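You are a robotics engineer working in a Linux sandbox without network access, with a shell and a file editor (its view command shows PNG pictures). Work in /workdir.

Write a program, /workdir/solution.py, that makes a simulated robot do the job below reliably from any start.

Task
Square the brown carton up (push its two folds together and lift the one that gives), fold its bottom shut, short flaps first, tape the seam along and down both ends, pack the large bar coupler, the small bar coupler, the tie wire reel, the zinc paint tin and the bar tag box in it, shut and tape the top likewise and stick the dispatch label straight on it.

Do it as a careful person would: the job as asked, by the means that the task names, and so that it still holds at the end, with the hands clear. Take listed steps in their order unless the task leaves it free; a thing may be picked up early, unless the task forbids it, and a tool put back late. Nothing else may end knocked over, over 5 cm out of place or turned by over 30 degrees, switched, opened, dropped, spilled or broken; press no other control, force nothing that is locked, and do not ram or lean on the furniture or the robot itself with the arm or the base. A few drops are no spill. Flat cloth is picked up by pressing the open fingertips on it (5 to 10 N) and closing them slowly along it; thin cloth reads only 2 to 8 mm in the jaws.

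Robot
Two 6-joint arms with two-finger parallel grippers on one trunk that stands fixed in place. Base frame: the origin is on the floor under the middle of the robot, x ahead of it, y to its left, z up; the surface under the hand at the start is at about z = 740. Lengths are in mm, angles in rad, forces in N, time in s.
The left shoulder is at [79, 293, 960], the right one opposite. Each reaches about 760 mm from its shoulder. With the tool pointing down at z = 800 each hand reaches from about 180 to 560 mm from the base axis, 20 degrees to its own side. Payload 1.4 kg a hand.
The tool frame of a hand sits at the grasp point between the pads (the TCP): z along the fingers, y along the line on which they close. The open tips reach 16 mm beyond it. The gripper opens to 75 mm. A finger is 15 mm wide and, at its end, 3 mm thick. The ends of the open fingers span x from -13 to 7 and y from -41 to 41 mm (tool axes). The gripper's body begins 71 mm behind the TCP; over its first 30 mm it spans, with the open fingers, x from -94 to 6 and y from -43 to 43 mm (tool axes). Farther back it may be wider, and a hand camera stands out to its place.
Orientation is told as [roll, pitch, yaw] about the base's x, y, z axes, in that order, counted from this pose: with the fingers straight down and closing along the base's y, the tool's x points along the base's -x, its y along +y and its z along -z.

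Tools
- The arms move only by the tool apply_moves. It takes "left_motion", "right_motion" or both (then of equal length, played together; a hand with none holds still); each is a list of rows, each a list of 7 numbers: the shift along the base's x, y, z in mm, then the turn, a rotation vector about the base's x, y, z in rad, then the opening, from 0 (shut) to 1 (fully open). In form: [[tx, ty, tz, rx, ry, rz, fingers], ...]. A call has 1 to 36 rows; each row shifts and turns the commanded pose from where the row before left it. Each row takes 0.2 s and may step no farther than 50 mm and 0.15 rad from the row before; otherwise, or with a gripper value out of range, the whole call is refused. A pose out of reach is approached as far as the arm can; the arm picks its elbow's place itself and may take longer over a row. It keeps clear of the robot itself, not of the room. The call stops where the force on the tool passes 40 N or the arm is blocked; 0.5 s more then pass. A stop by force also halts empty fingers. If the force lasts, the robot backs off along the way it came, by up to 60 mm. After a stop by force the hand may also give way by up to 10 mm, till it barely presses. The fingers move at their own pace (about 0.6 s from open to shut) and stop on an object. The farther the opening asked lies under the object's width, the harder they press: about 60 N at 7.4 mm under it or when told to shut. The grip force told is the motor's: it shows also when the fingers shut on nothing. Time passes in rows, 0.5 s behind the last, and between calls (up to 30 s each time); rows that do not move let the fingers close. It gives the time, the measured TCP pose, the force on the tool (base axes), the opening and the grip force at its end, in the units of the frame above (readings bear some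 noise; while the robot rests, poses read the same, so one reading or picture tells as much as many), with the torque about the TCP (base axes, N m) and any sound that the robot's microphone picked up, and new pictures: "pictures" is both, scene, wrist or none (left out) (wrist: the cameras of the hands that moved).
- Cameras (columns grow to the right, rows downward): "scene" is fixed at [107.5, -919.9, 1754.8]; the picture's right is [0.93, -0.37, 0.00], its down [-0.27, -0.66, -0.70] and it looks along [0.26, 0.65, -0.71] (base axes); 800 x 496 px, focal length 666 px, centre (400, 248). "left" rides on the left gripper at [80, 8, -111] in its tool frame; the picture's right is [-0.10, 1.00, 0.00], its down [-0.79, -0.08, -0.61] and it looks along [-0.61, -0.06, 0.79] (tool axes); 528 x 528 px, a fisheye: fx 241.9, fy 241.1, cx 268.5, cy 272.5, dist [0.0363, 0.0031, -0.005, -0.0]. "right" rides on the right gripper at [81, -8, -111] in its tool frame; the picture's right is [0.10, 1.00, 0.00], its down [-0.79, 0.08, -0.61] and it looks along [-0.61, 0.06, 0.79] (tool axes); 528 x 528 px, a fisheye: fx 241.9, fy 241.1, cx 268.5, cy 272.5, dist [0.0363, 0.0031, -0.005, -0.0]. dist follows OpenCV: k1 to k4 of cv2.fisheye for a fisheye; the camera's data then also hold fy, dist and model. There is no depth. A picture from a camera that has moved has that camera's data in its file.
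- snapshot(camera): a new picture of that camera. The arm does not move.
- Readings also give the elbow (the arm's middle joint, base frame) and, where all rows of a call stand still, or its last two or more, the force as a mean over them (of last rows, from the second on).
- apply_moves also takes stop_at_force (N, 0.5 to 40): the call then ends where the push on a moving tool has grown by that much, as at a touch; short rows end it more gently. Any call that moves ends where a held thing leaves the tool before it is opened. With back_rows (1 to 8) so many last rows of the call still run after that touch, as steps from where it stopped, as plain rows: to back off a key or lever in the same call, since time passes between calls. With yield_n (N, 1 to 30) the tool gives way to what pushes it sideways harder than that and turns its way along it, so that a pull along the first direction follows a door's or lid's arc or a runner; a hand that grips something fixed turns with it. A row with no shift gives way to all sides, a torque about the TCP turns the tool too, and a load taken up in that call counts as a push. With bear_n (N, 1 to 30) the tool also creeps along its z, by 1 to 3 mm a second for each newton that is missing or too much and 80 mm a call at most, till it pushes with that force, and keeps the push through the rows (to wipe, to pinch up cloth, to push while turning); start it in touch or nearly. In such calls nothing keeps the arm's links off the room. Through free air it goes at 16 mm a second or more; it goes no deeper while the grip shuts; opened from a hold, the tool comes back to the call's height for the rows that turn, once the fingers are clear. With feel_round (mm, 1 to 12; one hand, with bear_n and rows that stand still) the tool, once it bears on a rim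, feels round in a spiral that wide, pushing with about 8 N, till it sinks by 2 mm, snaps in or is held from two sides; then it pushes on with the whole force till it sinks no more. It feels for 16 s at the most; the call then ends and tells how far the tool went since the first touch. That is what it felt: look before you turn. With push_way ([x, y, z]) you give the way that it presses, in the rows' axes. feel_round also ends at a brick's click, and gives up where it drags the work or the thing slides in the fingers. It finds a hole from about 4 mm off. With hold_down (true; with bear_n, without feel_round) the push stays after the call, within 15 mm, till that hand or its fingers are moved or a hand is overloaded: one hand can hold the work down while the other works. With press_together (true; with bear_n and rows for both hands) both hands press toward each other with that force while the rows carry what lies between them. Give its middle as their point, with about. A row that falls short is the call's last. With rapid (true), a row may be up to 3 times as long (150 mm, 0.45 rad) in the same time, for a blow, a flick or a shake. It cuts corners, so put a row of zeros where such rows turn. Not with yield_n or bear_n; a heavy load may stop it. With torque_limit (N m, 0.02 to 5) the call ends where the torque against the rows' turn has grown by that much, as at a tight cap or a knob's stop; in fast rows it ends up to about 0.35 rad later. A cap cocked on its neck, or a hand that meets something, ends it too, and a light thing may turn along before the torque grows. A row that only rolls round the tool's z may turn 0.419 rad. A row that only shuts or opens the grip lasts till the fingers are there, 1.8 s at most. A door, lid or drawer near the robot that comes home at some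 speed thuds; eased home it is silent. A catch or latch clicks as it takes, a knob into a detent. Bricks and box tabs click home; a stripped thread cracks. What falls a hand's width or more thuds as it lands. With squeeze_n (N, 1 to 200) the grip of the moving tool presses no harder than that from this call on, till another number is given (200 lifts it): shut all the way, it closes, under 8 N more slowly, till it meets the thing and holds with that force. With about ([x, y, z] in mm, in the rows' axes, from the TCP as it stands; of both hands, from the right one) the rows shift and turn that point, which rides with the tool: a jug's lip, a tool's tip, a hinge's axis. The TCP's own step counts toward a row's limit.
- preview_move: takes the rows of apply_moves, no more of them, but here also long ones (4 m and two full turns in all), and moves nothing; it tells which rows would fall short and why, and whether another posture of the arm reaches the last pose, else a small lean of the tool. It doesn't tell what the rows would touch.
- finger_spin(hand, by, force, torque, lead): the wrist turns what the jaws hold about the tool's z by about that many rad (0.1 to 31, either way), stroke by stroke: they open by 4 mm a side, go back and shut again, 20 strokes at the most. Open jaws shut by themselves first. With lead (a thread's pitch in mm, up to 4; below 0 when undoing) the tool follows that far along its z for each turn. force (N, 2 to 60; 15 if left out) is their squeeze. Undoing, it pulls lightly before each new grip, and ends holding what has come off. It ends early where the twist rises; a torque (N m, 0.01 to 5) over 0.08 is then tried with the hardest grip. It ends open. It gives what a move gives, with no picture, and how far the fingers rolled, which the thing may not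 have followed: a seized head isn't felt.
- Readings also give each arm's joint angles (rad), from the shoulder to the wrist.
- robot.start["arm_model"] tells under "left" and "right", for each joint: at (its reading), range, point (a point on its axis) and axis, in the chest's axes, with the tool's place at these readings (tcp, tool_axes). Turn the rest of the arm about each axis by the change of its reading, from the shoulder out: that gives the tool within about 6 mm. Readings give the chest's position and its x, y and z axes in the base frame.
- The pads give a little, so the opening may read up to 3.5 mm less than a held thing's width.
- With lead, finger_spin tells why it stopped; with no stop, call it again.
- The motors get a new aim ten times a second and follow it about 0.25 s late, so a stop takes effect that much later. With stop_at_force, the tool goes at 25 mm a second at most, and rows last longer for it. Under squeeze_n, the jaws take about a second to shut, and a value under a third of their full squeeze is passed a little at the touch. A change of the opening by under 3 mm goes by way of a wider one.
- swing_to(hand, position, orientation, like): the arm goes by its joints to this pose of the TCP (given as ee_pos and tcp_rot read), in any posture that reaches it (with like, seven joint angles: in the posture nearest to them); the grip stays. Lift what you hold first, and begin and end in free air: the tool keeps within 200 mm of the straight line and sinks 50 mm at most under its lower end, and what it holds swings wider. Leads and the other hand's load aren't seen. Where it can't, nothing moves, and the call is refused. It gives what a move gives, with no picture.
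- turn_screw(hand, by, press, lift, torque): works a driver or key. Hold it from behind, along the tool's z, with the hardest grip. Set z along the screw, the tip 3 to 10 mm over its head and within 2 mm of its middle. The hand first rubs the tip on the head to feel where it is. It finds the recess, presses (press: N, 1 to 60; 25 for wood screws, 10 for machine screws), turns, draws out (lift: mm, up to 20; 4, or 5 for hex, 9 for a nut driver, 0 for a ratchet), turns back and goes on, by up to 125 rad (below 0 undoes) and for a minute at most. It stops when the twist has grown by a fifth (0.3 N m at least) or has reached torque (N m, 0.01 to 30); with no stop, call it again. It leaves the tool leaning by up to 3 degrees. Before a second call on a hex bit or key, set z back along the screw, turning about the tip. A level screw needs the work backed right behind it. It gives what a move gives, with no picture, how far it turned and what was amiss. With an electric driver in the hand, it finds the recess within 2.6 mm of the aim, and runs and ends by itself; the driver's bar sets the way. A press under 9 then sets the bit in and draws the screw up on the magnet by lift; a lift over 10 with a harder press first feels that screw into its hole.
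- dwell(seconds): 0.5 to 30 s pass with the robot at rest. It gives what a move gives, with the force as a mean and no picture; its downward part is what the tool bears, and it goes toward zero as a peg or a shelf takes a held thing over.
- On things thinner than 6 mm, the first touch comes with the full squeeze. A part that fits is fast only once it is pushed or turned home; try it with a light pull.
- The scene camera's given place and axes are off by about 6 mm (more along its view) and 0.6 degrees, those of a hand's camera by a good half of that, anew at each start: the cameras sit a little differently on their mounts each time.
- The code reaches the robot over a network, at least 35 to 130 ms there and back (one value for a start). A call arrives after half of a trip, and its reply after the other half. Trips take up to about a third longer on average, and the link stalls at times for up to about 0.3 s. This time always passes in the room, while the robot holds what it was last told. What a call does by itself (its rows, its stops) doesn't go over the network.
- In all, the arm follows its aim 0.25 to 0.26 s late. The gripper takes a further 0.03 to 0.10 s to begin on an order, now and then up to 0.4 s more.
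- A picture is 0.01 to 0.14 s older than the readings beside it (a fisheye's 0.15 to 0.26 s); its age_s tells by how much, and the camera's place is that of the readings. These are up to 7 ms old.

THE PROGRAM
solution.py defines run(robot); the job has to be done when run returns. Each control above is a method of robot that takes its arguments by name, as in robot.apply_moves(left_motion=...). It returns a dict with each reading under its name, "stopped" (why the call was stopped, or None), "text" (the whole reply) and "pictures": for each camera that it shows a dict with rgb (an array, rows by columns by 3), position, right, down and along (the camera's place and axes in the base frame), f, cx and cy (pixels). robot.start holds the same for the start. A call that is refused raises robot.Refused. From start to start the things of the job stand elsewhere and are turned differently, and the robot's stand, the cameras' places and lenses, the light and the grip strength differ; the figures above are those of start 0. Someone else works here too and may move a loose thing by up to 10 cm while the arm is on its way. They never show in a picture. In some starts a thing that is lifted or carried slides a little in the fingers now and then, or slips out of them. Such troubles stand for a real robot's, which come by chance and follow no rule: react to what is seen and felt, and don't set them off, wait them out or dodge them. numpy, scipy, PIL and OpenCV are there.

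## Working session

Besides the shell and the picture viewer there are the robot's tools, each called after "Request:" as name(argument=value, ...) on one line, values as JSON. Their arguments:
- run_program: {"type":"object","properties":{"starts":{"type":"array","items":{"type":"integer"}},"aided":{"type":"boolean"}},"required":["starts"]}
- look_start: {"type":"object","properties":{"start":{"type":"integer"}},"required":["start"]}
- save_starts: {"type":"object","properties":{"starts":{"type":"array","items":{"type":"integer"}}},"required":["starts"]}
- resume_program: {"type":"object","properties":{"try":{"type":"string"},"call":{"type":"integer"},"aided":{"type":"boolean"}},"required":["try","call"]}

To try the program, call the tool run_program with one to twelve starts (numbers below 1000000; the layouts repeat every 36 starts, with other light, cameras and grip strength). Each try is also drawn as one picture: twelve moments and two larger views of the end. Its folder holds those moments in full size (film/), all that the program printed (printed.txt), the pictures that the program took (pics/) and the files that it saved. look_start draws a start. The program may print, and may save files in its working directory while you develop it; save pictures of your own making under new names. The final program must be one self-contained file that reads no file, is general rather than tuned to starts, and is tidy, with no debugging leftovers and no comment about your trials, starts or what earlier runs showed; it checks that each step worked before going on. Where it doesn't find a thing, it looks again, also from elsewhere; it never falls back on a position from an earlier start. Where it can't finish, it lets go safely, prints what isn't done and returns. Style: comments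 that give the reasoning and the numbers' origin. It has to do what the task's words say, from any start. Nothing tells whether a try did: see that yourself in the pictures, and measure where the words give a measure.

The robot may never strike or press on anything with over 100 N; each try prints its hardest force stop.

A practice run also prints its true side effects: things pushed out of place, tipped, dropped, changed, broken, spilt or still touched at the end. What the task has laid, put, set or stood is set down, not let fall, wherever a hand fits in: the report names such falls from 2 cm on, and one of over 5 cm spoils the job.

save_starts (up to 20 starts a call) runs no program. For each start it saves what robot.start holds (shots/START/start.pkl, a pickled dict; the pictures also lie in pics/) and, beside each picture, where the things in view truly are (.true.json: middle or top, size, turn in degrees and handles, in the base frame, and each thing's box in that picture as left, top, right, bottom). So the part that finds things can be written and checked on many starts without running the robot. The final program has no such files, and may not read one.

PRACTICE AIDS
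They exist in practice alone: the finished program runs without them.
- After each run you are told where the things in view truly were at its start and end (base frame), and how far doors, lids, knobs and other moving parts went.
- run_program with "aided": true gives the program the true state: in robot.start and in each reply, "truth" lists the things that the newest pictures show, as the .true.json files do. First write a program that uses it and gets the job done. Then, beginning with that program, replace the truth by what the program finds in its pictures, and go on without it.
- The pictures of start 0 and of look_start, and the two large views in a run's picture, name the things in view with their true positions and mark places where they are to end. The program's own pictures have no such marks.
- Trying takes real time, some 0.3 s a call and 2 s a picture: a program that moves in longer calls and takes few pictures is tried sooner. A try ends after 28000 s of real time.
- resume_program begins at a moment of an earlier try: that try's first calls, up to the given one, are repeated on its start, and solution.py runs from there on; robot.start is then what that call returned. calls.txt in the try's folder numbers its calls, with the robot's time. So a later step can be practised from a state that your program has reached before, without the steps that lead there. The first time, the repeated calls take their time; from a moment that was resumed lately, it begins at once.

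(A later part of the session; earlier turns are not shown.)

Request:
run_program(starts=[14,15,16,17,19,20,21,22,23,24,25,26], aided=true)

```text
start 14: the program ran to its end; ended at 975 s after 494 calls; force stops 0; side effects: none; picture: runs/088_start14/film.png
truly, at the start (base frame, mm): brown carton middle [373.0, -39.0, 742.0], turned -92.0 degrees; large bar coupler middle [302.0, 194.0, 756.0], turned 178.0 degrees; brown carton inside top [329.0, -38.0, 828.0], turned -92.0 degrees; small bar coupler middle [373.0, 301.0, 753.0], turned -156.0 degrees; tie wire reel middle [429.0, 221.0, 755.0], turned 177.0 degrees; zinc paint tin middle [364.0, 414.0, 760.0], turned -152.0 degrees; bar tag box middle [488.0, 429.0, 755.0], turned -79.0 degrees; dispatch label middle [538.0, 213.0, 815.0], turned -126.0 degrees; brown carton left bottom flap middle [285.0, -2.0, 749.0], turned to 0.0 degrees (shut 90.0, open 0.0); brown carton front bottom flap middle [280.0, -37.0, 742.0], turned to 0.0 degrees (shut 90.0, open 0.0); brown carton left wall middle [375.0, -4.0, 749.0], turned to 2.0 degrees (shut 90.0, open 0.0); brown carton back bottom flap middle [274.0, -206.0, 752.0], turned to 0.0 degrees (shut 90.0, open 0.0); brown carton left top flap middle [464.0, -7.0, 749.0], turned to 0.0 degrees (shut 90.0, open 0.0); label feeder middle [560.0, 197.0, 777.0], turned -126.0 degrees; brown carton front top flap middle [467.0, -42.0, 742.0], turned to 0.0 degrees (shut 90.0, open 0.0); brown carton back wall middle [368.0, -209.0, 752.0], turned to 178.0 degrees (shut 90.0, open 0.0)
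truly, at the end (base frame, mm): brown carton middle [555.0, -126.0, 792.0], turned -86.0 degrees; dispatch label middle [428.0, -135.0, 845.0], turned -176.0 degrees; brown carton right top flap middle [474.0, -212.0, 839.0], turned to 89.9 degrees (shut 90.0, open 0.0); brown carton back top flap middle [425.0, -137.0, 843.0], turned to 90.2 degrees (shut 90.0, open 0.0)
truly, parts that move: brown carton left bottom flap turns from 90 (shut) to 0 (open) degrees: 0 at the start, 0 to 163 on the way, 89.7 at the end; brown carton front bottom flap turns from 90 (shut) to 0 (open) degrees: 0 at the start, -5.6 to 90.3 on the way, 90 at the end; brown carton left wall turns from 90 (shut) to 0 (open) degrees: 2 at the start, 2 to 133.5 on the way, 89.6 at the end; brown carton back bottom flap turns from 90 (shut) to 0 (open) degrees: 0 at the start, -5.7 to 90.3 on the way, 90 at the end; brown carton left top flap turns from 90 (shut) to 0 (open) degrees: 0 at the start, 0 to 163.4 on the way, 89.9 at the end; brown carton front top flap turns from 90 (shut) to 0 (open) degrees: 0 at the start, -0.5 to 90.3 on the way, 90.1 at the end; brown carton back wall turns from 90 (shut) to 0 (open) degrees: 178 at the start, 46.5 to 178 on the way, 90.4 at the end; brown carton back top flap turns from 90 (shut) to 0 (open) degrees: 0 at the start, -0.2 to 90.3 on the way, 90.2 at the end

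start 15: the program ran to its end; ended at 1123 s after 589 calls; force stops 0; side effects: none; picture: runs/088_start15/film.png
truly, at the start (base frame, mm): brown carton middle [491.0, -132.0, 742.0], turned -95.0 degrees; large bar coupler middle [424.0, 140.0, 756.0], turned -32.0 degrees; brown carton inside top [447.0, -129.0, 828.0], turned -95.0 degrees; small bar coupler middle [558.0, 76.0, 753.0], turned 177.0 degrees; tie wire reel middle [505.0, 217.0, 755.0], turned -89.0 degrees; zinc paint tin middle [557.0, 306.0, 760.0], turned -29.0 degrees; bar tag box middle [555.0, 148.0, 755.0], turned 0.0 degrees; dispatch label middle [655.0, 120.0, 815.0], turned -90.0 degrees; brown carton left bottom flap middle [404.0, -90.0, 749.0], turned to 0.0 degrees (shut 90.0, open 0.0); brown carton front bottom flap middle [397.0, -125.0, 742.0], turned to 0.0 degrees (shut 90.0, open 0.0); brown carton left wall middle [494.0, -97.0, 749.0], turned to 2.0 degrees (shut 90.0, open 0.0); brown carton back bottom flap middle [384.0, -294.0, 752.0], turned to 0.0 degrees (shut 90.0, open 0.0); brown carton right bottom flap middle [385.0, -329.0, 745.0], turned to -0.0 degrees (shut 90.0, open 0.0); brown carton back wall middle [477.0, -302.0, 752.0], turned to 178.0 degrees (shut 90.0, open 0.0); brown carton left top flap middle [584.0, -105.0, 749.0], turned to 0.0 degrees (shut 90.0, open 0.0); brown carton front top flap middle [585.0, -140.0, 742.0], turned to 0.0 degrees (shut 90.0, open 0.0)
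truly, at the end (base frame, mm): brown carton middle [542.0, -132.0, 792.0], turned -85.0 degrees; dispatch label middle [415.0, -142.0, 845.0], turned -175.0 degrees; brown carton right top flap middle [462.0, -218.0, 839.0], turned to 89.9 degrees (shut 90.0, open 0.0); brown carton back top flap middle [412.0, -144.0, 843.0], turned to 90.1 degrees (shut 90.0, open 0.0)
truly, parts that move: brown carton left bottom flap turns from 90 (shut) to 0 (open) degrees: 0 at the start, 0 to 162.5 on the way, 89.7 at the end; brown carton front bottom flap turns from 90 (shut) to 0 (open) degrees: 0 at the start, -2.7 to 90.3 on the way, 90 at the end; brown carton left wall turns from 90 (shut) to 0 (open) degrees: 2 at the start, 2 to 133.1 on the way, 89.4 at the end; brown carton back bottom flap turns from 90 (shut) to 0 (open) degrees: 0 at the start, -2.7 to 90.3 on the way, 90 at the end; brown carton right bottom flap turns from 90 (shut) to 0 (open) degrees: -0 at the start, -0 to 166.9 on the way, 89.7 at the end; brown carton back wall turns from 90 (shut) to 0 (open) degrees: 178 at the start, 46.9 to 178 on the way, 90.6 at the end; brown carton left top flap turns from 90 (shut) to 0 (open) degrees: 0 at the start, 0 to 163.7 on the way, 89.9 at the end; brown carton front top flap turns from 90 (shut) to 0 (open) degrees: 0 at the start, -0.2 to 90.3 on the way, 90.1 at the end

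start 16: the program ran to its end; ended at 563 s after 335 calls; force stops 0; side effects: none; picture: runs/088_start16/film.png
truly, at the start (base frame, mm): brown carton middle [510.0, -145.0, 742.0], turned -90.0 degrees; large bar coupler middle [389.0, 222.0, 756.0], turned 117.0 degrees; brown carton inside top [465.0, -145.0, 828.0], turned -90.0 degrees; small bar coupler middle [512.0, 241.0, 753.0], turned 137.0 degrees; tie wire reel middle [694.0, -44.0, 755.0], turned -109.0 degrees; zinc paint tin middle [548.0, 68.0, 760.0], turned -15.0 degrees; bar tag box middle [632.0, 194.0, 755.0], turned 104.0 degrees; dispatch label middle [655.0, 70.0, 815.0], turned -90.0 degrees; brown carton left bottom flap middle [420.0, -110.0, 749.0], turned to 0.0 degrees (shut 90.0, open 0.0); brown carton front bottom flap middle [416.0, -145.0, 742.0], turned to 0.0 degrees (shut 90.0, open 0.0); brown carton left wall middle [510.0, -110.0, 749.0], turned to 2.0 degrees (shut 90.0, open 0.0); brown carton back bottom flap middle [416.0, -315.0, 752.0], turned to 0.0 degrees (shut 90.0, open 0.0); brown carton back wall middle [510.0, -315.0, 752.0], turned to 178.0 degrees (shut 90.0, open 0.0); brown carton left top flap middle [600.0, -110.0, 749.0], turned to 0.0 degrees (shut 90.0, open 0.0); brown carton front top flap middle [604.0, -145.0, 742.0], turned to 0.0 degrees (shut 90.0, open 0.0); brown carton back top flap middle [604.0, -315.0, 752.0], turned to 0.0 degrees (shut 90.0, open 0.0)
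truly, at the end (base frame, mm): brown carton middle [532.0, -125.0, 792.0], turned -84.0 degrees; large bar coupler middle [442.0, -236.0, 763.0], turned -81.0 degrees; brown carton inside top [446.0, -134.0, 748.0], turned -84.0 degrees; small bar coupler middle [475.0, -110.0, 759.0], turned -173.0 degrees; tie wire reel middle [694.0, -44.0, 755.0], turned -109.0 degrees; zinc paint tin middle [548.0, 68.0, 760.0], turned -15.0 degrees; bar tag box middle [632.0, 194.0, 755.0], turned 104.0 degrees; dispatch label middle [655.0, 70.0, 815.0], turned -90.0 degrees; brown carton right top flap middle [459.0, -257.0, 882.0], turned to 1.4 degrees (shut 90.0, open 0.0); brown carton back top flap middle [361.0, -149.0, 886.0], turned to 0.8 degrees (shut 90.0, open 0.0); brown carton front top flap middle [531.0, -125.0, 886.0], turned to 0.9 degrees (shut 90.0, open 0.0)
truly, parts that move: brown carton left bottom flap turns from 90 (shut) to 0 (open) degrees: 0 at the start, 0 to 163.8 on the way, 89.9 at the end; brown carton front bottom flap turns from 90 (shut) to 0 (open) degrees: 0 at the start, 0 to 90.3 on the way, 90.2 at the end; brown carton left wall turns from 90 (shut) to 0 (open) degrees: 2 at the start, 2 to 134.8 on the way, 87.9 at the end; brown carton back bottom flap turns from 90 (shut) to 0 (open) degrees: 0 at the start, 0 to 90.3 on the way, 90 at the end; brown carton back wall turns from 90 (shut) to 0 (open) degrees: 178 at the start, 45.2 to 178 on the way, 92.1 at the end; brown carton left top flap turns from 90 (shut) to 0 (open) degrees: 0 at the start, 0 to 5.6 on the way, 1.4 at the end; brown carton front top flap turns from 90 (shut) to 0 (open) degrees: 0 at the start, 0 to 1 on the way, 0.9 at the end; brown carton back top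 flap turns from 90 (shut) to 0 (open) degrees: 0 at the start, 0 to 0.9 on the way, 0.8 at the end

start 17: the program ran to its end; ended at 1186 s after 583 calls; force stops 0; side effects: none; picture: runs/088_start17/film.png
truly, at the start (base frame, mm): brown carton middle [415.0, -38.0, 742.0], turned -90.0 degrees; large bar coupler middle [378.0, 158.0, 756.0], turned 44.0 degrees; brown carton inside top [370.0, -38.0, 828.0], turned -90.0 degrees; small bar coupler middle [351.0, 269.0, 753.0], turned -14.0 degrees; tie wire reel middle [483.0, 128.0, 755.0], turned -96.0 degrees; zinc paint tin middle [517.0, 214.0, 760.0], turned -91.0 degrees; bar tag box middle [624.0, 327.0, 755.0], turned -47.0 degrees; dispatch label middle [609.0, 170.0, 815.0], turned -86.0 degrees; brown carton left bottom flap middle [325.0, -3.0, 749.0], turned to 0.0 degrees (shut 90.0, open 0.0); brown carton front bottom flap middle [321.0, -38.0, 742.0], turned to 0.0 degrees (shut 90.0, open 0.0); brown carton left wall middle [414.0, -3.0, 749.0], turned to 2.0 degrees (shut 90.0, open 0.0); brown carton back bottom flap middle [322.0, -208.0, 752.0], turned to 0.0 degrees (shut 90.0, open 0.0); brown carton back wall middle [415.0, -208.0, 752.0], turned to 178.0 degrees (shut 90.0, open 0.0); brown carton left top flap middle [504.0, -2.0, 749.0], turned to 0.0 degrees (shut 90.0, open 0.0); brown carton front top flap middle [508.0, -38.0, 742.0], turned to 0.0 degrees (shut 90.0, open 0.0); brown carton back top flap middle [509.0, -207.0, 752.0], turned to 0.0 degrees (shut 90.0, open 0.0)
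truly, at the end (base frame, mm): brown carton middle [557.0, -122.0, 792.0], turned -86.0 degrees; dispatch label middle [428.0, -130.0, 845.0], turned -175.0 degrees; brown carton right top flap middle [475.0, -206.0, 839.0], turned to 89.8 degrees (shut 90.0, open 0.0); brown carton back top flap middle [426.0, -131.0, 843.0], turned to 90.1 degrees (shut 90.0, open 0.0)
truly, parts that move: brown carton left bottom flap turns from 90 (shut) to 0 (open) degrees: 0 at the start, 0 to 163.7 on the way, 89.7 at the end; brown carton front bottom flap turns from 90 (shut) to 0 (open) degrees: 0 at the start, 0 to 90.3 on the way, 90 at the end; brown carton left wall turns from 90 (shut) to 0 (open) degrees: 2 at the start, 2 to 134 on the way, 89.8 at the end; brown carton back bottom flap turns from 90 (shut) to 0 (open) degrees: 0 at the start, 0 to 90.3 on the way, 90 at the end; brown carton back wall turns from 90 (shut) to 0 (open) degrees: 178 at the start, 46 to 178 on the way, 90.2 at the end; brown carton left top flap turns from 90 (shut) to 0 (open) degrees: 0 at the start, 0 to 163.6 on the way, 89.9 at the end; brown carton front top flap turns from 90 (shut) to 0 (open) degrees: 0 at the start, 0 to 90.3 on the way, 90.1 at the end; brown carton back top flap turns from 90 (shut) to 0 (open) degrees: 0 at the start, -0.2 to 90.3 on the way, 90.1 at the end

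start 19: the program ran to its end; ended at 673 s after 392 calls; force stops 0; side effects: wk reel was dropped, not set down; tie wire reel was let fall 12 cm into its place; picture: runs/088_start19/film.png
truly, at the start (base frame, mm): brown carton middle [443.0, -94.0, 742.0], turned -75.0 degrees; large bar coupler middle [462.0, 94.0, 756.0], turned 111.0 degrees; brown carton inside top [400.0, -106.0, 828.0], turned -75.0 degrees; small bar coupler middle [345.0, 95.0, 753.0], turned 173.0 degrees; tie wire reel middle [476.0, 176.0, 755.0], turned -2.0 degrees; zinc paint tin middle [376.0, 344.0, 760.0], turned 172.0 degrees; bar tag box middle [457.0, 269.0, 755.0], turned 99.0 degrees; dispatch label middle [568.0, 186.0, 815.0], turned -94.0 degrees; brown carton left bottom flap middle [347.0, -84.0, 749.0], turned to 0.0 degrees (shut 90.0, open 0.0); brown carton front bottom flap middle [352.0, -119.0, 742.0], turned to 0.0 degrees (shut 90.0, open 0.0); brown carton left wall middle [433.0, -60.0, 749.0], turned to 2.0 degrees (shut 90.0, open 0.0); brown carton back bottom flap middle [397.0, -283.0, 752.0], turned to 0.0 degrees (shut 90.0, open 0.0); brown carton left top flap middle [520.0, -36.0, 749.0], turned to 0.0 degrees (shut 90.0, open 0.0); brown carton front top flap middle [533.0, -69.0, 742.0], turned to 0.0 degrees (shut 90.0, open 0.0); brown carton back wall middle [488.0, -258.0, 752.0], turned to 178.0 degrees (shut 90.0, open 0.0); brown carton back top flap middle [578.0, -233.0, 752.0], turned to 0.0 degrees (shut 90.0, open 0.0)
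truly, at the end (base frame, mm): brown carton middle [534.0, -129.0, 792.0], turned -84.0 degrees; large bar coupler middle [127.0, 160.0, 62.0], turned -129.0 degrees; brown carton inside top [448.0, -138.0, 748.0], turned -84.0 degrees; small bar coupler middle [345.0, 95.0, 753.0], turned 173.0 degrees; tie wire reel middle [444.0, 165.0, 755.0], turned -135.0 degrees; zinc paint tin middle [376.0, 344.0, 760.0], turned 172.0 degrees; bar tag box middle [457.0, 269.0, 755.0], turned 99.0 degrees; dispatch label middle [568.0, 186.0, 815.0], turned -94.0 degrees; brown carton right top flap middle [461.0, -261.0, 882.0], turned to 1.4 degrees (shut 90.0, open 0.0); brown carton back top flap middle [363.0, -152.0, 886.0], turned to 0.9 degrees (shut 90.0, open 0.0); brown carton front top flap middle [534.0, -129.0, 886.0], turned to 1.0 degrees (shut 90.0, open 0.0)
truly, parts that move: brown carton left bottom flap turns from 90 (shut) to 0 (open) degrees: 0 at the start, 0 to 162.6 on the way, 90 at the end; brown carton front bottom flap turns from 90 (shut) to 0 (open) degrees: 0 at the start, -6.6 to 90.3 on the way, 90.2 at the end; brown carton left wall turns from 90 (shut) to 0 (open) degrees: 2 at the start, 2 to 133.3 on the way, 88.1 at the end; brown carton back bottom flap turns from 90 (shut) to 0 (open) degrees: 0 at the start, -7.5 to 90.3 on the way, 90 at the end; brown carton left top flap turns from 90 (shut) to 0 (open) degrees: 0 at the start, 0 to 5.8 on the way, 1.4 at the end; brown carton front top flap turns from 90 (shut) to 0 (open) degrees: 0 at the start, -1.1 to 1.4 on the way, 1 at the end; brown carton back wall turns from 90 (shut) to 0 (open) degrees: 178 at the start, 46.7 to 178 on the way, 91.9 at the end; brown carton back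 top flap turns from 90 (shut) to 0 (open) degrees: 0 at the start, 0 to 1.5 on the way, 0.9 at the end

start 20: the program ran to its end; ended at 1011 s after 497 calls; force stops 0; side effects: none; picture: runs/088_start20/film.png
truly, at the start (base frame, mm): brown carton middle [407.0, -35.0, 742.0], turned -59.0 degrees; large bar coupler middle [368.0, 233.0, 756.0], turned 10.0 degrees; brown carton inside top [369.0, -58.0, 828.0], turned -59.0 degrees; small bar coupler middle [488.0, 297.0, 753.0], turned -165.0 degrees; tie wire reel middle [453.0, 393.0, 755.0], turned -8.0 degrees; zinc paint tin middle [365.0, 364.0, 760.0], turned -65.0 degrees; bar tag box middle [579.0, 437.0, 755.0], turned 52.0 degrees; dispatch label middle [594.0, 244.0, 815.0], turned -98.0 degrees; brown carton left bottom flap middle [312.0, -51.0, 749.0], turned to 0.0 degrees (shut 90.0, open 0.0); brown carton front bottom flap middle [326.0, -83.0, 742.0], turned to 0.0 degrees (shut 90.0, open 0.0); brown carton left wall middle [389.0, -5.0, 749.0], turned to 2.0 degrees (shut 90.0, open 0.0); brown carton left top flap middle [466.0, 42.0, 749.0], turned to 0.0 degrees (shut 90.0, open 0.0); brown carton front top flap middle [487.0, 13.0, 742.0], turned to 0.0 degrees (shut 90.0, open 0.0); brown carton back bottom flap middle [414.0, -229.0, 752.0], turned to 0.0 degrees (shut 90.0, open 0.0); brown carton back wall middle [494.0, -180.0, 752.0], turned to 178.0 degrees (shut 90.0, open 0.0); brown carton back top flap middle [575.0, -132.0, 752.0], turned to 0.0 degrees (shut 90.0, open 0.0)
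truly, at the end (base frame, mm): brown carton middle [546.0, -133.0, 792.0], turned -85.0 degrees; dispatch label middle [419.0, -147.0, 845.0], turned -175.0 degrees; brown carton right top flap middle [467.0, -220.0, 839.0], turned to 89.9 degrees (shut 90.0, open 0.0); brown carton back top flap middle [416.0, -147.0, 843.0], turned to 90.2 degrees (shut 90.0, open 0.0)
truly, parts that move: brown carton left bottom flap turns from 90 (shut) to 0 (open) degrees: 0 at the start, 0 to 164.4 on the way, 89.7 at the end; brown carton front bottom flap turns from 90 (shut) to 0 (open) degrees: 0 at the start, -1.5 to 90.3 on the way, 90 at the end; brown carton left wall turns from 90 (shut) to 0 (open) degrees: 2 at the start, 2 to 133.5 on the way, 89.4 at the end; brown carton left top flap turns from 90 (shut) to 0 (open) degrees: 0 at the start, 0 to 164.5 on the way, 89.9 at the end; brown carton front top flap turns from 90 (shut) to 0 (open) degrees: 0 at the start, 0 to 90.3 on the way, 90.1 at the end; brown carton back bottom flap turns from 90 (shut) to 0 (open) degrees: 0 at the start, -0.2 to 90.3 on the way, 90 at the end; brown carton back wall turns from 90 (shut) to 0 (open) degrees: 178 at the start, 46.5 to 178 on the way, 90.6 at the end; brown carton back top flap turns from 90 (shut) to 0 (open) degrees: 0 at the start, -0.5 to 90.3 on the way, 90.2 at the end

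start 21: the program ran to its end; ended at 908 s after 455 calls; force stops 0; side effects: none; picture: runs/088_start21/film.png
truly, at the start (base frame, mm): brown carton middle [460.0, -145.0, 742.0], turned -90.0 degrees; large bar coupler middle [342.0, 81.0, 756.0], turned -57.0 degrees; brown carton inside top [415.0, -145.0, 828.0], turned -90.0 degrees; small bar coupler middle [526.0, 136.0, 753.0], turned -130.0 degrees; tie wire reel middle [451.0, 119.0, 755.0], turned -91.0 degrees; zinc paint tin middle [421.0, 209.0, 760.0], turned -17.0 degrees; bar tag box middle [527.0, 251.0, 755.0], turned -142.0 degrees; dispatch label middle [605.0, 70.0, 815.0], turned -90.0 degrees; brown carton front bottom flap middle [366.0, -145.0, 742.0], turned to 0.0 degrees (shut 90.0, open 0.0); brown carton left bottom flap middle [370.0, -110.0, 749.0], turned to 0.0 degrees (shut 90.0, open 0.0); brown carton back bottom flap middle [366.0, -315.0, 752.0], turned to 0.0 degrees (shut 90.0, open 0.0); brown carton left wall middle [460.0, -110.0, 749.0], turned to 2.0 degrees (shut 90.0, open 0.0); brown carton back wall middle [460.0, -315.0, 752.0], turned to 178.0 degrees (shut 90.0, open 0.0); brown carton left top flap middle [550.0, -110.0, 749.0], turned to 0.0 degrees (shut 90.0, open 0.0); brown carton front top flap middle [554.0, -145.0, 742.0], turned to 0.0 degrees (shut 90.0, open 0.0); brown carton back top flap middle [554.0, -315.0, 752.0], turned to 0.0 degrees (shut 90.0, open 0.0)
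truly, at the end (base frame, mm): brown carton middle [541.0, -129.0, 792.0], turned -84.0 degrees; dispatch label middle [411.0, -143.0, 845.0], turned -174.0 degrees; brown carton right top flap middle [462.0, -216.0, 839.0], turned to 89.8 degrees (shut 90.0, open 0.0); brown carton back top flap middle [411.0, -143.0, 843.0], turned to 90.1 degrees (shut 90.0, open 0.0)
truly, parts that move: brown carton front bottom flap turns from 90 (shut) to 0 (open) degrees: 0 at the start, -5.6 to 90.3 on the way, 90 at the end; brown carton left bottom flap turns from 90 (shut) to 0 (open) degrees: 0 at the start, 0 to 162.6 on the way, 89.7 at the end; brown carton back bottom flap turns from 90 (shut) to 0 (open) degrees: 0 at the start, -6.1 to 90.3 on the way, 90 at the end; brown carton left wall turns from 90 (shut) to 0 (open) degrees: 2 at the start, 2 to 133.7 on the way, 89.3 at the end; brown carton back wall turns from 90 (shut) to 0 (open) degrees: 178 at the start, 46.3 to 178 on the way, 90.7 at the end; brown carton left top flap turns from 90 (shut) to 0 (open) degrees: 0 at the start, 0 to 162.5 on the way, 89.9 at the end; brown carton front top flap turns from 90 (shut) to 0 (open) degrees: 0 at the start, 0 to 90.3 on the way, 90.1 at the end; brown carton back top flap turns from 90 (shut) to 0 (open) degrees: 0 at the start, -0.1 to 90.3 on the way, 90.1 at the end

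start 22: the program ran to its end; ended at 1014 s after 494 calls; force stops 0; side effects: none; picture: runs/088_start22/film.png
truly, at the start (base frame, mm): brown carton middle [392.0, -128.0, 742.0], turned -96.0 degrees; large bar coupler middle [278.0, 78.0, 756.0], turned 121.0 degrees; brown carton inside top [347.0, -123.0, 828.0], turned -96.0 degrees; small bar coupler middle [362.0, 233.0, 753.0], turned 155.0 degrees; tie wire reel middle [443.0, 173.0, 755.0], turned 92.0 degrees; zinc paint tin middle [652.0, 246.0, 760.0], turned 108.0 degrees; bar tag box middle [276.0, 245.0, 755.0], turned -96.0 degrees; dispatch label middle [550.0, 112.0, 815.0], turned -122.0 degrees; brown carton left bottom flap middle [306.0, -84.0, 749.0], turned to 0.0 degrees (shut 90.0, open 0.0); brown carton front bottom flap middle [298.0, -118.0, 742.0], turned to 0.0 degrees (shut 90.0, open 0.0); brown carton left wall middle [395.0, -93.0, 749.0], turned to 2.0 degrees (shut 90.0, open 0.0); brown carton left top flap middle [485.0, -102.0, 749.0], turned to 0.0 degrees (shut 90.0, open 0.0); brown carton front top flap middle [485.0, -137.0, 742.0], turned to 0.0 degrees (shut 90.0, open 0.0); brown carton back bottom flap middle [281.0, -287.0, 752.0], turned to 0.0 degrees (shut 90.0, open 0.0); brown carton back wall middle [374.0, -297.0, 752.0], turned to 178.0 degrees (shut 90.0, open 0.0); brown carton back top flap middle [468.0, -306.0, 752.0], turned to 0.0 degrees (shut 90.0, open 0.0)
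truly, at the end (base frame, mm): brown carton middle [546.0, -121.0, 792.0], turned -81.0 degrees; dispatch label middle [421.0, -143.0, 845.0], turned -171.0 degrees; brown carton right top flap middle [472.0, -212.0, 839.0], turned to 89.9 degrees (shut 90.0, open 0.0); brown carton back top flap middle [417.0, -142.0, 843.0], turned to 90.2 degrees (shut 90.0, open 0.0)
truly, parts that move: brown carton left bottom flap turns from 90 (shut) to 0 (open) degrees: 0 at the start, 0 to 163.5 on the way, 89.7 at the end; brown carton front bottom flap turns from 90 (shut) to 0 (open) degrees: 0 at the start, -2.5 to 90.3 on the way, 90 at the end; brown carton left wall turns from 90 (shut) to 0 (open) degrees: 2 at the start, 2 to 135 on the way, 89.4 at the end; brown carton left top flap turns from 90 (shut) to 0 (open) degrees: 0 at the start, 0 to 164 on the way, 89.9 at the end; brown carton front top flap turns from 90 (shut) to 0 (open) degrees: 0 at the start, 0 to 90.3 on the way, 90.1 at the end; brown carton back bottom flap turns from 90 (shut) to 0 (open) degrees: 0 at the start, -2 to 90.3 on the way, 90 at the end; brown carton back wall turns from 90 (shut) to 0 (open) degrees: 178 at the start, 45 to 178 on the way, 90.6 at the end; brown carton back top flap turns from 90 (shut) to 0 (open) degrees: 0 at the start, -0.3 to 90.3 on the way, 90.2 at the end

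start 23: the program ran to its end; ended at 426 s after 336 calls; force stops 0; side effects: none; picture: runs/088_start23/film.png
truly, at the start (base frame, mm): large bar coupler middle [363.0, 290.0, 756.0], turned -2.0 degrees; brown carton inside top [394.0, -93.0, 828.0], turned -108.0 degrees; small bar coupler middle [371.0, 204.0, 753.0], turned -13.0 degrees; tie wire reel middle [549.0, 304.0, 755.0], turned -103.0 degrees; zinc paint tin middle [324.0, 113.0, 760.0], turned -78.0 degrees; bar tag box middle [283.0, 261.0, 755.0], turned -114.0 degrees; dispatch label middle [553.0, 120.0, 815.0], turned -101.0 degrees; brown carton front bottom flap middle [347.0, -78.0, 742.0], turned to 0.0 degrees (shut 90.0, open 0.0); brown carton left bottom flap middle [362.0, -46.0, 749.0], turned to 0.0 degrees (shut 90.0, open 0.0); brown carton back bottom flap middle [295.0, -240.0, 752.0], turned to 0.0 degrees (shut 90.0, open 0.0); brown carton left wall middle [448.0, -74.0, 749.0], turned to 2.0 degrees (shut 90.0, open 0.0); brown carton back wall middle [384.0, -269.0, 752.0], turned to 178.0 degrees (shut 90.0, open 0.0); brown carton left top flap middle [533.0, -101.0, 749.0], turned to 0.0 degrees (shut 90.0, open 0.0); brown carton front top flap middle [526.0, -136.0, 742.0], turned to 0.0 degrees (shut 90.0, open 0.0); brown carton back top flap middle [474.0, -298.0, 752.0], turned to 0.0 degrees (shut 90.0, open 0.0); label feeder middle [578.0, 115.0, 777.0], turned -101.0 degrees
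truly, at the end (base frame, mm): brown carton middle [463.0, -47.0, 742.0], turned -100.0 degrees; large bar coupler middle [363.0, 290.0, 756.0], turned -2.0 degrees; brown carton inside top [419.0, -40.0, 829.0], turned -100.0 degrees; small bar coupler middle [371.0, 204.0, 753.0], turned -13.0 degrees; tie wire reel middle [549.0, 304.0, 755.0], turned -103.0 degrees; zinc paint tin middle [322.0, 120.0, 760.0], turned -76.0 degrees; bar tag box middle [283.0, 261.0, 755.0], turned -114.0 degrees; dispatch label middle [553.0, 120.0, 815.0], turned -101.0 degrees
truly, parts that move: brown carton front bottom flap turns from 90 (shut) to 0 (open) degrees: 0 at the start, 0 to 0.1 on the way, 0 at the end; brown carton left bottom flap turns from 90 (shut) to 0 (open) degrees: 0 at the start, 0 to 0.4 on the way, 0.3 at the end; brown carton back bottom flap turns from 90 (shut) to 0 (open) degrees: 0 at the start, 0 to 0 on the way, 0 at the end; brown carton left wall turns from 90 (shut) to 0 (open) degrees: 2 at the start, 2 to 2 on the way, 2 at the end; brown carton back wall turns from 90 (shut) to 0 (open) degrees: 178 at the start, 178 to 178 on the way, 178 at the end; brown carton left top flap turns from 90 (shut) to 0 (open) degrees: 0 at the start, 0 to 0.2 on the way, 0.1 at the end; brown carton front top flap turns from 90 (shut) to 0 (open) degrees: 0 at the start, 0 to 0 on the way, 0 at the end; brown carton back top flap turns from 90 (shut) to 0 (open) degrees: 0 at the start, 0 to 0 on the way, 0 at the end

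start 24: the program ran to its end; ended at 998 s after 500 calls; force stops 0; side effects: none; picture: runs/088_start24/film.png
truly, at the start (base frame, mm): brown carton middle [446.0, -144.0, 742.0], turned -69.0 degrees; large bar coupler middle [383.0, 50.0, 756.0], turned 156.0 degrees; brown carton inside top [405.0, -160.0, 828.0], turned -69.0 degrees; small bar coupler middle [410.0, 164.0, 753.0], turned -154.0 degrees; tie wire reel middle [460.0, 323.0, 755.0], turned -133.0 degrees; zinc paint tin middle [521.0, 208.0, 760.0], turned -82.0 degrees; bar tag box middle [527.0, 113.0, 755.0], turned 89.0 degrees; dispatch label middle [700.0, 145.0, 815.0], turned -111.0 degrees; brown carton left bottom flap middle [350.0, -144.0, 749.0], turned to 0.0 degrees (shut 90.0, open 0.0); brown carton front bottom flap middle [359.0, -178.0, 742.0], turned to 0.0 degrees (shut 90.0, open 0.0); brown carton left wall middle [433.0, -111.0, 749.0], turned to 2.0 degrees (shut 90.0, open 0.0); brown carton left top flap middle [517.0, -78.0, 749.0], turned to 0.0 degrees (shut 90.0, open 0.0); brown carton front top flap middle [534.0, -110.0, 742.0], turned to 0.0 degrees (shut 90.0, open 0.0); brown carton back bottom flap middle [421.0, -336.0, 752.0], turned to 0.0 degrees (shut 90.0, open 0.0); brown carton back wall middle [508.0, -302.0, 752.0], turned to 178.0 degrees (shut 90.0, open 0.0); brown carton right bottom flap middle [437.0, -368.0, 745.0], turned to -0.0 degrees (shut 90.0, open 0.0)
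truly, at the end (base frame, mm): brown carton middle [550.0, -123.0, 792.0], turned -83.0 degrees; dispatch label middle [422.0, -138.0, 845.0], turned -174.0 degrees; brown carton right top flap middle [472.0, -212.0, 839.0], turned to 89.9 degrees (shut 90.0, open 0.0); brown carton back top flap middle [420.0, -139.0, 843.0], turned to 90.2 degrees (shut 90.0, open 0.0); brown carton front top flap middle [507.0, -128.0, 843.0], turned to 90.1 degrees (shut 90.0, open 0.0)
truly, parts that move: brown carton left bottom flap turns from 90 (shut) to 0 (open) degrees: 0 at the start, 0 to 162.2 on the way, 89.7 at the end; brown carton front bottom flap turns from 90 (shut) to 0 (open) degrees: 0 at the start, -5.2 to 90.3 on the way, 90 at the end; brown carton left wall turns from 90 (shut) to 0 (open) degrees: 2 at the start, 2 to 133.9 on the way, 89.4 at the end; brown carton left top flap turns from 90 (shut) to 0 (open) degrees: 0 at the start, 0 to 163.6 on the way, 90 at the end; brown carton front top flap turns from 90 (shut) to 0 (open) degrees: 0 at the start, -0.5 to 90.3 on the way, 90.1 at the end; brown carton back bottom flap turns from 90 (shut) to 0 (open) degrees: 0 at the start, -5.6 to 90.3 on the way, 90 at the end; brown carton back wall turns from 90 (shut) to 0 (open) degrees: 178 at the start, 46.1 to 178 on the way, 90.6 at the end; brown carton right bottom flap turns from 90 (shut) to 0 (open) degrees: -0 at the start, -0.1 to 162.8 on the way, 89.7 at the end

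start 25: the program ran to its end; ended at 981 s after 490 calls; force stops 0; side effects: none; picture: runs/088_start25/film.png
truly, at the start (base frame, mm): brown carton middle [461.0, -150.0, 742.0], turned -108.0 degrees; large bar coupler middle [312.0, 76.0, 756.0], turned -177.0 degrees; brown carton inside top [418.0, -136.0, 828.0], turned -108.0 degrees; small bar coupler middle [373.0, 93.0, 753.0], turned -178.0 degrees; tie wire reel middle [507.0, 42.0, 755.0], turned 3.0 degrees; zinc paint tin middle [386.0, 228.0, 760.0], turned -142.0 degrees; bar tag box middle [495.0, 199.0, 755.0], turned 13.0 degrees; dispatch label middle [636.0, 114.0, 815.0], turned -94.0 degrees; brown carton front bottom flap middle [371.0, -121.0, 742.0], turned to 0.0 degrees (shut 90.0, open 0.0); brown carton left bottom flap middle [386.0, -89.0, 749.0], turned to 0.0 degrees (shut 90.0, open 0.0); brown carton back bottom flap middle [320.0, -283.0, 752.0], turned to 0.0 degrees (shut 90.0, open 0.0); brown carton left wall middle [471.0, -116.0, 749.0], turned to 2.0 degrees (shut 90.0, open 0.0); brown carton back wall middle [409.0, -312.0, 752.0], turned to 178.0 degrees (shut 90.0, open 0.0); brown carton left top flap middle [557.0, -143.0, 749.0], turned to 0.0 degrees (shut 90.0, open 0.0); brown carton front top flap middle [550.0, -178.0, 742.0], turned to 0.0 degrees (shut 90.0, open 0.0); brown carton back top flap middle [499.0, -340.0, 752.0], turned to 0.0 degrees (shut 90.0, open 0.0)
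truly, at the end (base frame, mm): brown carton middle [556.0, -129.0, 792.0], turned -85.0 degrees; dispatch label middle [431.0, -142.0, 845.0], turned -174.0 degrees; brown carton right top flap middle [477.0, -216.0, 839.0], turned to 89.9 degrees (shut 90.0, open 0.0); brown carton back top flap middle [426.0, -143.0, 843.0], turned to 90.1 degrees (shut 90.0, open 0.0)
truly, parts that move: brown carton front bottom flap turns from 90 (shut) to 0 (open) degrees: 0 at the start, -11.2 to 90.3 on the way, 90 at the end; brown carton left bottom flap turns from 90 (shut) to 0 (open) degrees: 0 at the start, 0 to 160.3 on the way, 89.7 at the end; brown carton back bottom flap turns from 90 (shut) to 0 (open) degrees: 0 at the start, -13.3 to 90.3 on the way, 90 at the end; brown carton left wall turns from 90 (shut) to 0 (open) degrees: 2 at the start, 2 to 133 on the way, 89.4 at the end; brown carton back wall turns from 90 (shut) to 0 (open) degrees: 178 at the start, 47 to 178 on the way, 90.6 at the end; brown carton left top flap turns from 90 (shut) to 0 (open) degrees: 0 at the start, 0 to 163.9 on the way, 89.9 at the end; brown carton front top flap turns from 90 (shut) to 0 (open) degrees: 0 at the start, -0.6 to 90.3 on the way, 90.1 at the end; brown carton back top flap turns from 90 (shut) to 0 (open) degrees: 0 at the start, 0 to 90.3 on the way, 90.1 at the end

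start 26: the program ran to its end; ended at 1107 s after 588 calls; force stops 0; side effects: none; picture: runs/088_start26/film.png
truly, at the start (base frame, mm): brown carton middle [424.0, -188.0, 742.0], turned -61.0 degrees; large bar coupler middle [413.0, 114.0, 756.0], turned -143.0 degrees; brown carton inside top [385.0, -209.0, 828.0], turned -61.0 degrees; small bar coupler middle [419.0, 290.0, 753.0], turned 79.0 degrees; tie wire reel middle [336.0, 30.0, 755.0], turned -6.0 degrees; zinc paint tin middle [496.0, 162.0, 760.0], turned 161.0 degrees; bar tag box middle [591.0, 280.0, 755.0], turned 151.0 degrees; dispatch label middle [612.0, 106.0, 815.0], turned -85.0 degrees; brown carton left bottom flap middle [329.0, -201.0, 749.0], turned to 0.0 degrees (shut 90.0, open 0.0); brown carton left wall middle [407.0, -157.0, 749.0], turned to 2.0 degrees (shut 90.0, open 0.0); brown carton front bottom flap middle [342.0, -233.0, 742.0], turned to 0.0 degrees (shut 90.0, open 0.0); brown carton left top flap middle [486.0, -113.0, 749.0], turned to 0.0 degrees (shut 90.0, open 0.0); brown carton front top flap middle [506.0, -142.0, 742.0], turned to 0.0 degrees (shut 90.0, open 0.0); brown carton back bottom flap middle [425.0, -382.0, 752.0], turned to 0.0 degrees (shut 90.0, open 0.0); brown carton back wall middle [507.0, -336.0, 752.0], turned to 178.0 degrees (shut 90.0, open 0.0); brown carton back top flap middle [589.0, -290.0, 752.0], turned to 0.0 degrees (shut 90.0, open 0.0)
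truly, at the end (base frame, mm): brown carton middle [538.0, -130.0, 792.0], turned -84.0 degrees; dispatch label middle [411.0, -147.0, 845.0], turned -175.0 degrees; brown carton right top flap middle [460.0, -218.0, 839.0], turned to 89.9 degrees (shut 90.0, open 0.0); brown carton back top flap middle [408.0, -145.0, 843.0], turned to 90.2 degrees (shut 90.0, open 0.0)
truly, parts that move: brown carton left bottom flap turns from 90 (shut) to 0 (open) degrees: 0 at the start, 0 to 164.4 on the way, 89.7 at the end; brown carton left wall turns from 90 (shut) to 0 (open) degrees: 2 at the start, 2 to 134.6 on the way, 89.5 at the end; brown carton front bottom flap turns from 90 (shut) to 0 (open) degrees: 0 at the start, -0.2 to 90.3 on the way, 90 at the end; brown carton left top flap turns from 90 (shut) to 0 (open) degrees: 0 at the start, 0 to 164.1 on the way, 89.9 at the end; brown carton front top flap turns from 90 (shut) to 0 (open) degrees: 0 at the start, 0 to 90.3 on the way, 90.1 at the end; brown carton back bottom flap turns from 90 (shut) to 0 (open) degrees: 0 at the start, 0 to 90.3 on the way, 90 at the end; brown carton back wall turns from 90 (shut) to 0 (open) degrees: 178 at the start, 45.4 to 178 on the way, 90.5 at the end; brown carton back top flap turns from 90 (shut) to 0 (open) degrees: 0 at the start, -0.2 to 90.3 on the way, 90.2 at the end
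```

```bash
cd /workdir; dev/s 088; grep -E "FAIL|Error" tmp/d0.txt tmp/d1.txt | cut -c1-220
```

```text
# 088_start14
 151 (right hand): the arm was blocked [tape:2680, return_gun:2604, lay_gun:2595, travel:944, follow:967, 
ALL DONE
# 088_start15
 224 the fingers have missed the large bar coupler [pack:2923, take_up:2908, fetch:2754, take:1770, grasp:850]
 325 the tie wire reel has come down on something [pack:2927, put:1781]
 341 the tie wire reel has come down on something [pack:2927, put:1781]
 369 the zinc paint tin has slipped out of the fingers [pack:2923, take_up:2907, pass_on:2891, shift:2799, travel:944, follow:967, 
ALL DONE
# 088_start16
 274 the left hand cannot get at the tie wire reel [pack:2923, take_up:2907, pass_on:2891, shift:2784, free_up:1829, shove:1801]
 282 the left hand cannot get at the tie wire reel [pack:2923, take_up:2907, pass_on:2891, shift:2784, free_up:1829, shove:1801]
 290 the left hand cannot get at the tie wire reel [pack:2923, take_up:2907, pass_on:2891, shift:2784, free_up:1829, shove:1801]
 298 the left hand cannot get at the tie wire reel [pack:2923, take_up:2907, pass_on:2891, shift:2784, free_up:1829, shove:1801]
 306 the left hand cannot get at the tie wire reel [pack:2923, take_up:2907, pass_on:2891, shift:2784, free_up:1829, shove:1801]
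 314 the left hand cannot get at the tie wire reel [pack:2923, take_up:2907, pass_on:2891, shift:2784, free_up:1829, shove:1801]
 322 the left hand cannot get at the tie wire reel [pack:2923, take_up:2907, pass_on:2891, shift:2784, free_up:1829, shove:1801]
 330 the left hand cannot get at the tie wire reel [pack:2923, take_up:2907, pass_on:2891, shift:2784, free_up:1829, shove:1801]
GAVE UP pack the tie wire reel
# 088_start17
 151 the roller has left its way [tape:2678, run_gun:2670, roll:2620]
 190 the roller has left its way [tape:2678, run_gun:2670, roll:2620]
 278 a finger has come down on the large bar coupler [pack:2923, take_up:2908, fetch:2754, take:1769]
ALL DONE
# 088_start19
 56 the large bar coupler has come down on something [square_up:1975, make_room:2820, shift:2800, put:1781]
 65 the large bar coupler has come down on something [recover:3147, leave:2779, put:1781]
 251 the right hand has no room (-280 mm at best) [pack:2923, take_up:2908, fetch:2750, line_up:1735, best:731]
 270 a finger has come down on the large bar coupler [pack:2923, take_up:2907, pass_on:2891, shift:2796, fetch:2754, take:1769]
 345 the left hand has no room (-53 mm at best) [pack:2923, take_up:2907, pass_on:2891, shift:2796, fetch:2750, line_up:1735, best:731]
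 355 the left hand has no room (-22 mm at best) [pack:2923, take_up:2907, pass_on:2891, shift:2784, free_up:1829, shove:1802, line_up:1735, best:731]
 363 the left hand has no room (-22 mm at best) [pack:2923, take_up:2907, pass_on:2891, shift:2784, free_up:1829, shove:1802, line_up:1735, best:731]
 371 the left hand has no room (-22 mm at best) [pack:2923, take_up:2907, pass_on:2891, shift:2784, free_up:1829, shove:1802, line_up:1735, best:731]
 379 the left hand has no room (-22 mm at best) [pack:2923, take_up:2907, pass_on:2891, shift:2784, free_up:1829, shove:1802, line_up:1735, best:731]
 387 the left hand has no room (-22 mm at best) [pack:2923, take_up:2907, pass_on:2891, shift:2784, free_up:1829, shove:1802, line_up:1735, best:731]
GAVE UP pack the large bar coupler
# 088_start20
ALL DONE
# 088_start21
ALL DONE
# 088_start22
 400 (left hand): the arm was blocked (hand on something outside) [tape:2678, run_gun:2668, 
ALL DONE
# 088_start23
 65 the left hand has no room (-3 mm at best) [square_up:1976, line_up:1735, best:731]
 103 the left hand has no room (-2 mm at best) [square_up:1976, line_up:1735, best:731]
 141 the left hand has no room (-5 mm at best) [square_up:1976, line_up:1735, best:731]
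 179 the left hand has no room (-10 mm at best) [square_up:1976, line_up:1735, best:731]
 217 the left hand has no room (-10 mm at best) [square_up:1976, line_up:1735, best:731]
 255 the left hand has no room (-10 mm at best) [square_up:1976, line_up:1735, best:731]
 293 the left hand has no room (-11 mm at best) [square_up:1976, line_up:1735, best:731]
 331 the left hand has no room (-12 mm at best) [square_up:1976, line_up:1735, best:731]
GAVE UP square the carton up
# 088_start24
ALL DONE
# 088_start25
 219 the fingers have missed the small bar coupler [pack:2923, take_up:2907, pass_on:2891, shift:2796, fetch:2754, take:1770, grasp:850]
ALL DONE
# 088_start26
 239 the small bar coupler has slipped out of the fingers [pack:2923, take_up:2907, pass_on:2891, shift:2799, travel:944, follow:967, 
 276 the fingers have missed the small bar coupler [pack:2923, take_up:2908, fetch:2754, take:1770, grasp:850]
 357 the zinc paint tin has slipped out of the fingers [pack:2923, take_up:2908, fetch:2754, take:1772, 
ALL DONE
13:54
tmp/d0.txt:8 square the carton up FAILS there is no place where both hands reach the folds square_up:142 slide_flat:66 184,-435,-53 cpu 44
tmp/d0.txt:16 25s 39s 77s 214s 247s 292s 341s pack the tie wire reel FAILS the left hand cannot get at the tie wire reel pack:239 take_up:223 pass_on:207 460,-137,6 cpu 50
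tmp/d0.txt:18 square the carton up FAILS the tie wire reel is in the way square_up:142 slide_flat:81 make_room:137 199,-382,-45 cpu 20
tmp/d0.txt:28 25s 39s 77s 214s 247s 304s 352s pack the tie wire reel FAILS the left hand has no room (-687 mm at best) pack:239 take_up:223 pass_on:207 460,-145,6 cpu 58
```

```bash
cd /workdir; dev/v 088_start19 "== 0" 42 | grep -v "^match"; dev/v 088_start19 "== 6" 60 | grep -vE "^match|^truth|^[0-9]+  [lr]" | head -40
```

```text
== 0 find the things call 0 t 0.0 pics 0 cpu 0 wall 0
search tape gun 0 740 0.56 433,-502 -> 0.81 430,-500,10 true 504,-471,769
search label feeder 0 740 0.46 603,182 -> 1.00 604,186,176 true 594,184,777
search bar tag box 0 740 0.72 470,272 -> 0.97 466,274,-81 true 457,269,755
search tie wire reel 0 740 0.43 485,180 -> 0.95 486,181,0 true 476,176,755
search zinc paint tin 0 740 0.55 386,348 -> 0.87 387,348,0 true 376,344,760
search small bar coupler 0 740 0.69 353,98 -> 0.92 355,100,83 true 345,95,753
search large bar coupler 0 740 0.62 473,94 -> 0.83 472,98,21 true 462,94,756
== 1 square the carton up call 35 t 39.6 pics 25 cpu 16 wall 126
slide (-20, 0, -15)
shift large bar coupler (0, -36) 400,200,21,11
search large bar coupler 0 740 0.55 491,100 -> 0.65 471,96,21 true 462,94,756
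grasp large bar coupler 36.7 of 37
SETBACK 56 the large bar coupler has come down on something [square_up:1975, make_room:2820, shift:2800, put:1781]
56  l at 421,197,770 lag 21,-3,14 -1,-5,1 F 2,2,5 gap 36.5
56  r at 389,-289,1242 lag -1,1,2 0,0,0 F 0,-1,0 gap 0.0
truth 538,-93,-1,0 bbf=0? fbf=0 lbf=0 rbf=-0? btf=0? ftf=0 ltf=0
SETBACK 65 the large bar coupler has come down on something [recover:3147, leave:2779, put:1781]
65  l at 409,189,783 lag 29,-11,27 -3,-7,0 F -2,2,12 gap 36.5
65  r at 389,-288,1243 lag -0,1,1 0,0,0 F 1,0,-1 gap 0.0
truth 538,-93,-1,0 bbf=0 fbf=0 lbf=0 rbf=-0? btf=0? ftf=0 ltf=0
== 2 stand it with its bottom up call 99 t 157.6 pics 47 cpu 28 wall 329
place 10 0,440,-137,6
carry dict_values([(70, 60, 15, 30), (70, 80, 15, -120)])
== 3 fold the bottom in call 112 t 179.5 pics 53 cpu 33 wall 374
short dict_values([(65, 30, 15), (95, 30, 82)])
truth 425,-136,7,90 bbf=-2 fbf=-1 lbf=163 rbf=163 btf=0? ftf=0 ltf=-0 rtf=0
long far (0, 82)
truth 425,-135,7,90 bbf=81 fbf=-1 lbf=89 rbf=101 btf=2 ftf=0 ltf=-0? rtf=0
== 4 tape the bottom call 135 t 228.0 pics 63 cpu 42 wall 472
truth 426,-136,7,90 bbf=41 fbf=-1 lbf=87 rbf=94 btf=2 ftf=0? ltf=-0 rtf=0
== 6 pack the large bar coupler call 226 t 425.0 pics 96 cpu 68 wall 890
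shift large bar coupler (0, 0) 280,140,60,40
search large bar coupler 0 740 0.62 382,190 -> 0.81 382,187,299 true 370,183,756
search large bar coupler 0 740 0.66 383,186 -> 0.77 381,187,299 true 370,183,756
grasp large bar coupler 36.7 of 37
search large bar coupler 0 740 0.41 272,151 -> 0.52 269,162,94 true 127,160,62
search large bar coupler 0 740 0.51 194,88 -> 0.59 192,101,150 true 127,160,62
search large bar coupler 0 740 0.38 182,72 -> 0.32 170,60,128 true 127,160,62
search large bar coupler 2 740 0.61 422,122 -> 0.75 410,131,77 true 127,160,62
SETBACK 251 the right hand has no room (-280 mm at best) [pack:2923, take_up:2908, fetch:2750, line_up:1735, best:731]
shift large bar coupler (0, 0) 240,100,120,22
search large bar coupler 2 740 0.66 419,123 -> 0.71 414,112,163 true 127,160,62
search large bar coupler 2 740 0.65 420,125 -> 0.75 422,125,235 true 127,160,62
search large bar coupler 2 740 0.66 420,125 -> 0.78 429,133,287 true 127,160,62
search large bar coupler 2 740 0.65 421,125 -> 0.75 422,134,284 true 127,160,62
SETBACK 270 a finger has come down on the large bar coupler [pack:2923, take_up:2907, pass_on:2891, shift:2796, fetch:2754, take:1769]
search large bar coupler 0 740 0.37 425,128 -> 0.75 423,124,249 true 127,160,62
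search large bar coupler 2 740 0.64 419,124 -> 0.94 419,122,315 true 127,160,62
search large bar coupler 0 740 0.38 422,116 -> 0.73 423,122,258 true 127,160,62
search large bar coupler 2 740 0.64 421,123 -> 0.90 418,132,302 true 127,160,62
search tie wire reel 0 740 0.12 448,126 -> 0.19 471,197,0 true 409,121,755
search tie wire reel 0 740 0.12 448,126 -> 0.16 499,195,0 true 409,121,755
search tie wire reel 0 740 0.24 420,107 -> 0.94 416,118,0 true 409,121,755
search tie wire reel 1 740 0.49 425,109 -> 0.82 418,124,2 true 409,121,755
search small bar coupler 0 740 0.59 355,97 -> 0.95 356,99,84 true 345,95,753
search tie wire reel 1 740 0.43 408,111 -> 0.67 410,124,-44 true 409,121,755
shove tie wire reel 40,-69 (-50, 55, -90) 14,14
search tie wire reel 0 740 0.29 404,118 -> 0.94 419,125,-44 true 409,121,755
search tie wire reel 1 740 0.40 404,111 -> 0.76 416,122,-25 true 409,121,755
search tie wire reel 0 740 0.19 399,117 -> 0.00 419,125,-44 true 409,121,755
search tie wire reel 1 740 0.37 419,107 -> 0.74 409,120,-9 true 409,121,755
search small bar coupler 0 740 0.74 356,99 -> 0.94 355,99,85 true 345,95,753
search large bar coupler 2 740 0.15 426,136 -> 0.87 421,136,290 true 127,160,62
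search tie wire reel 1 740 0.56 420,110 -> 0.73 412,119,-17 true 409,121,755
shove tie wire reel 69,-40 (-30, 75, -90) 15,15
search tie wire reel 0 740 0.32 410,112 -> 0.94 420,124,-17 true 409,121,755
search tie wire reel 1 740 0.47 425,111 -> 0.65 434,119,31 true 409,121,755
search tie wire reel 0 740 0.28 409,114 -> 0.94 420,124,-17 true 409,121,755
search tie wire reel 1 740 0.48 426,109 -> 0.73 421,121,26 true 409,121,755
search small bar coupler 0 740 0.70 358,99 -> 0.96 356,99,84 true 345,95,753
```

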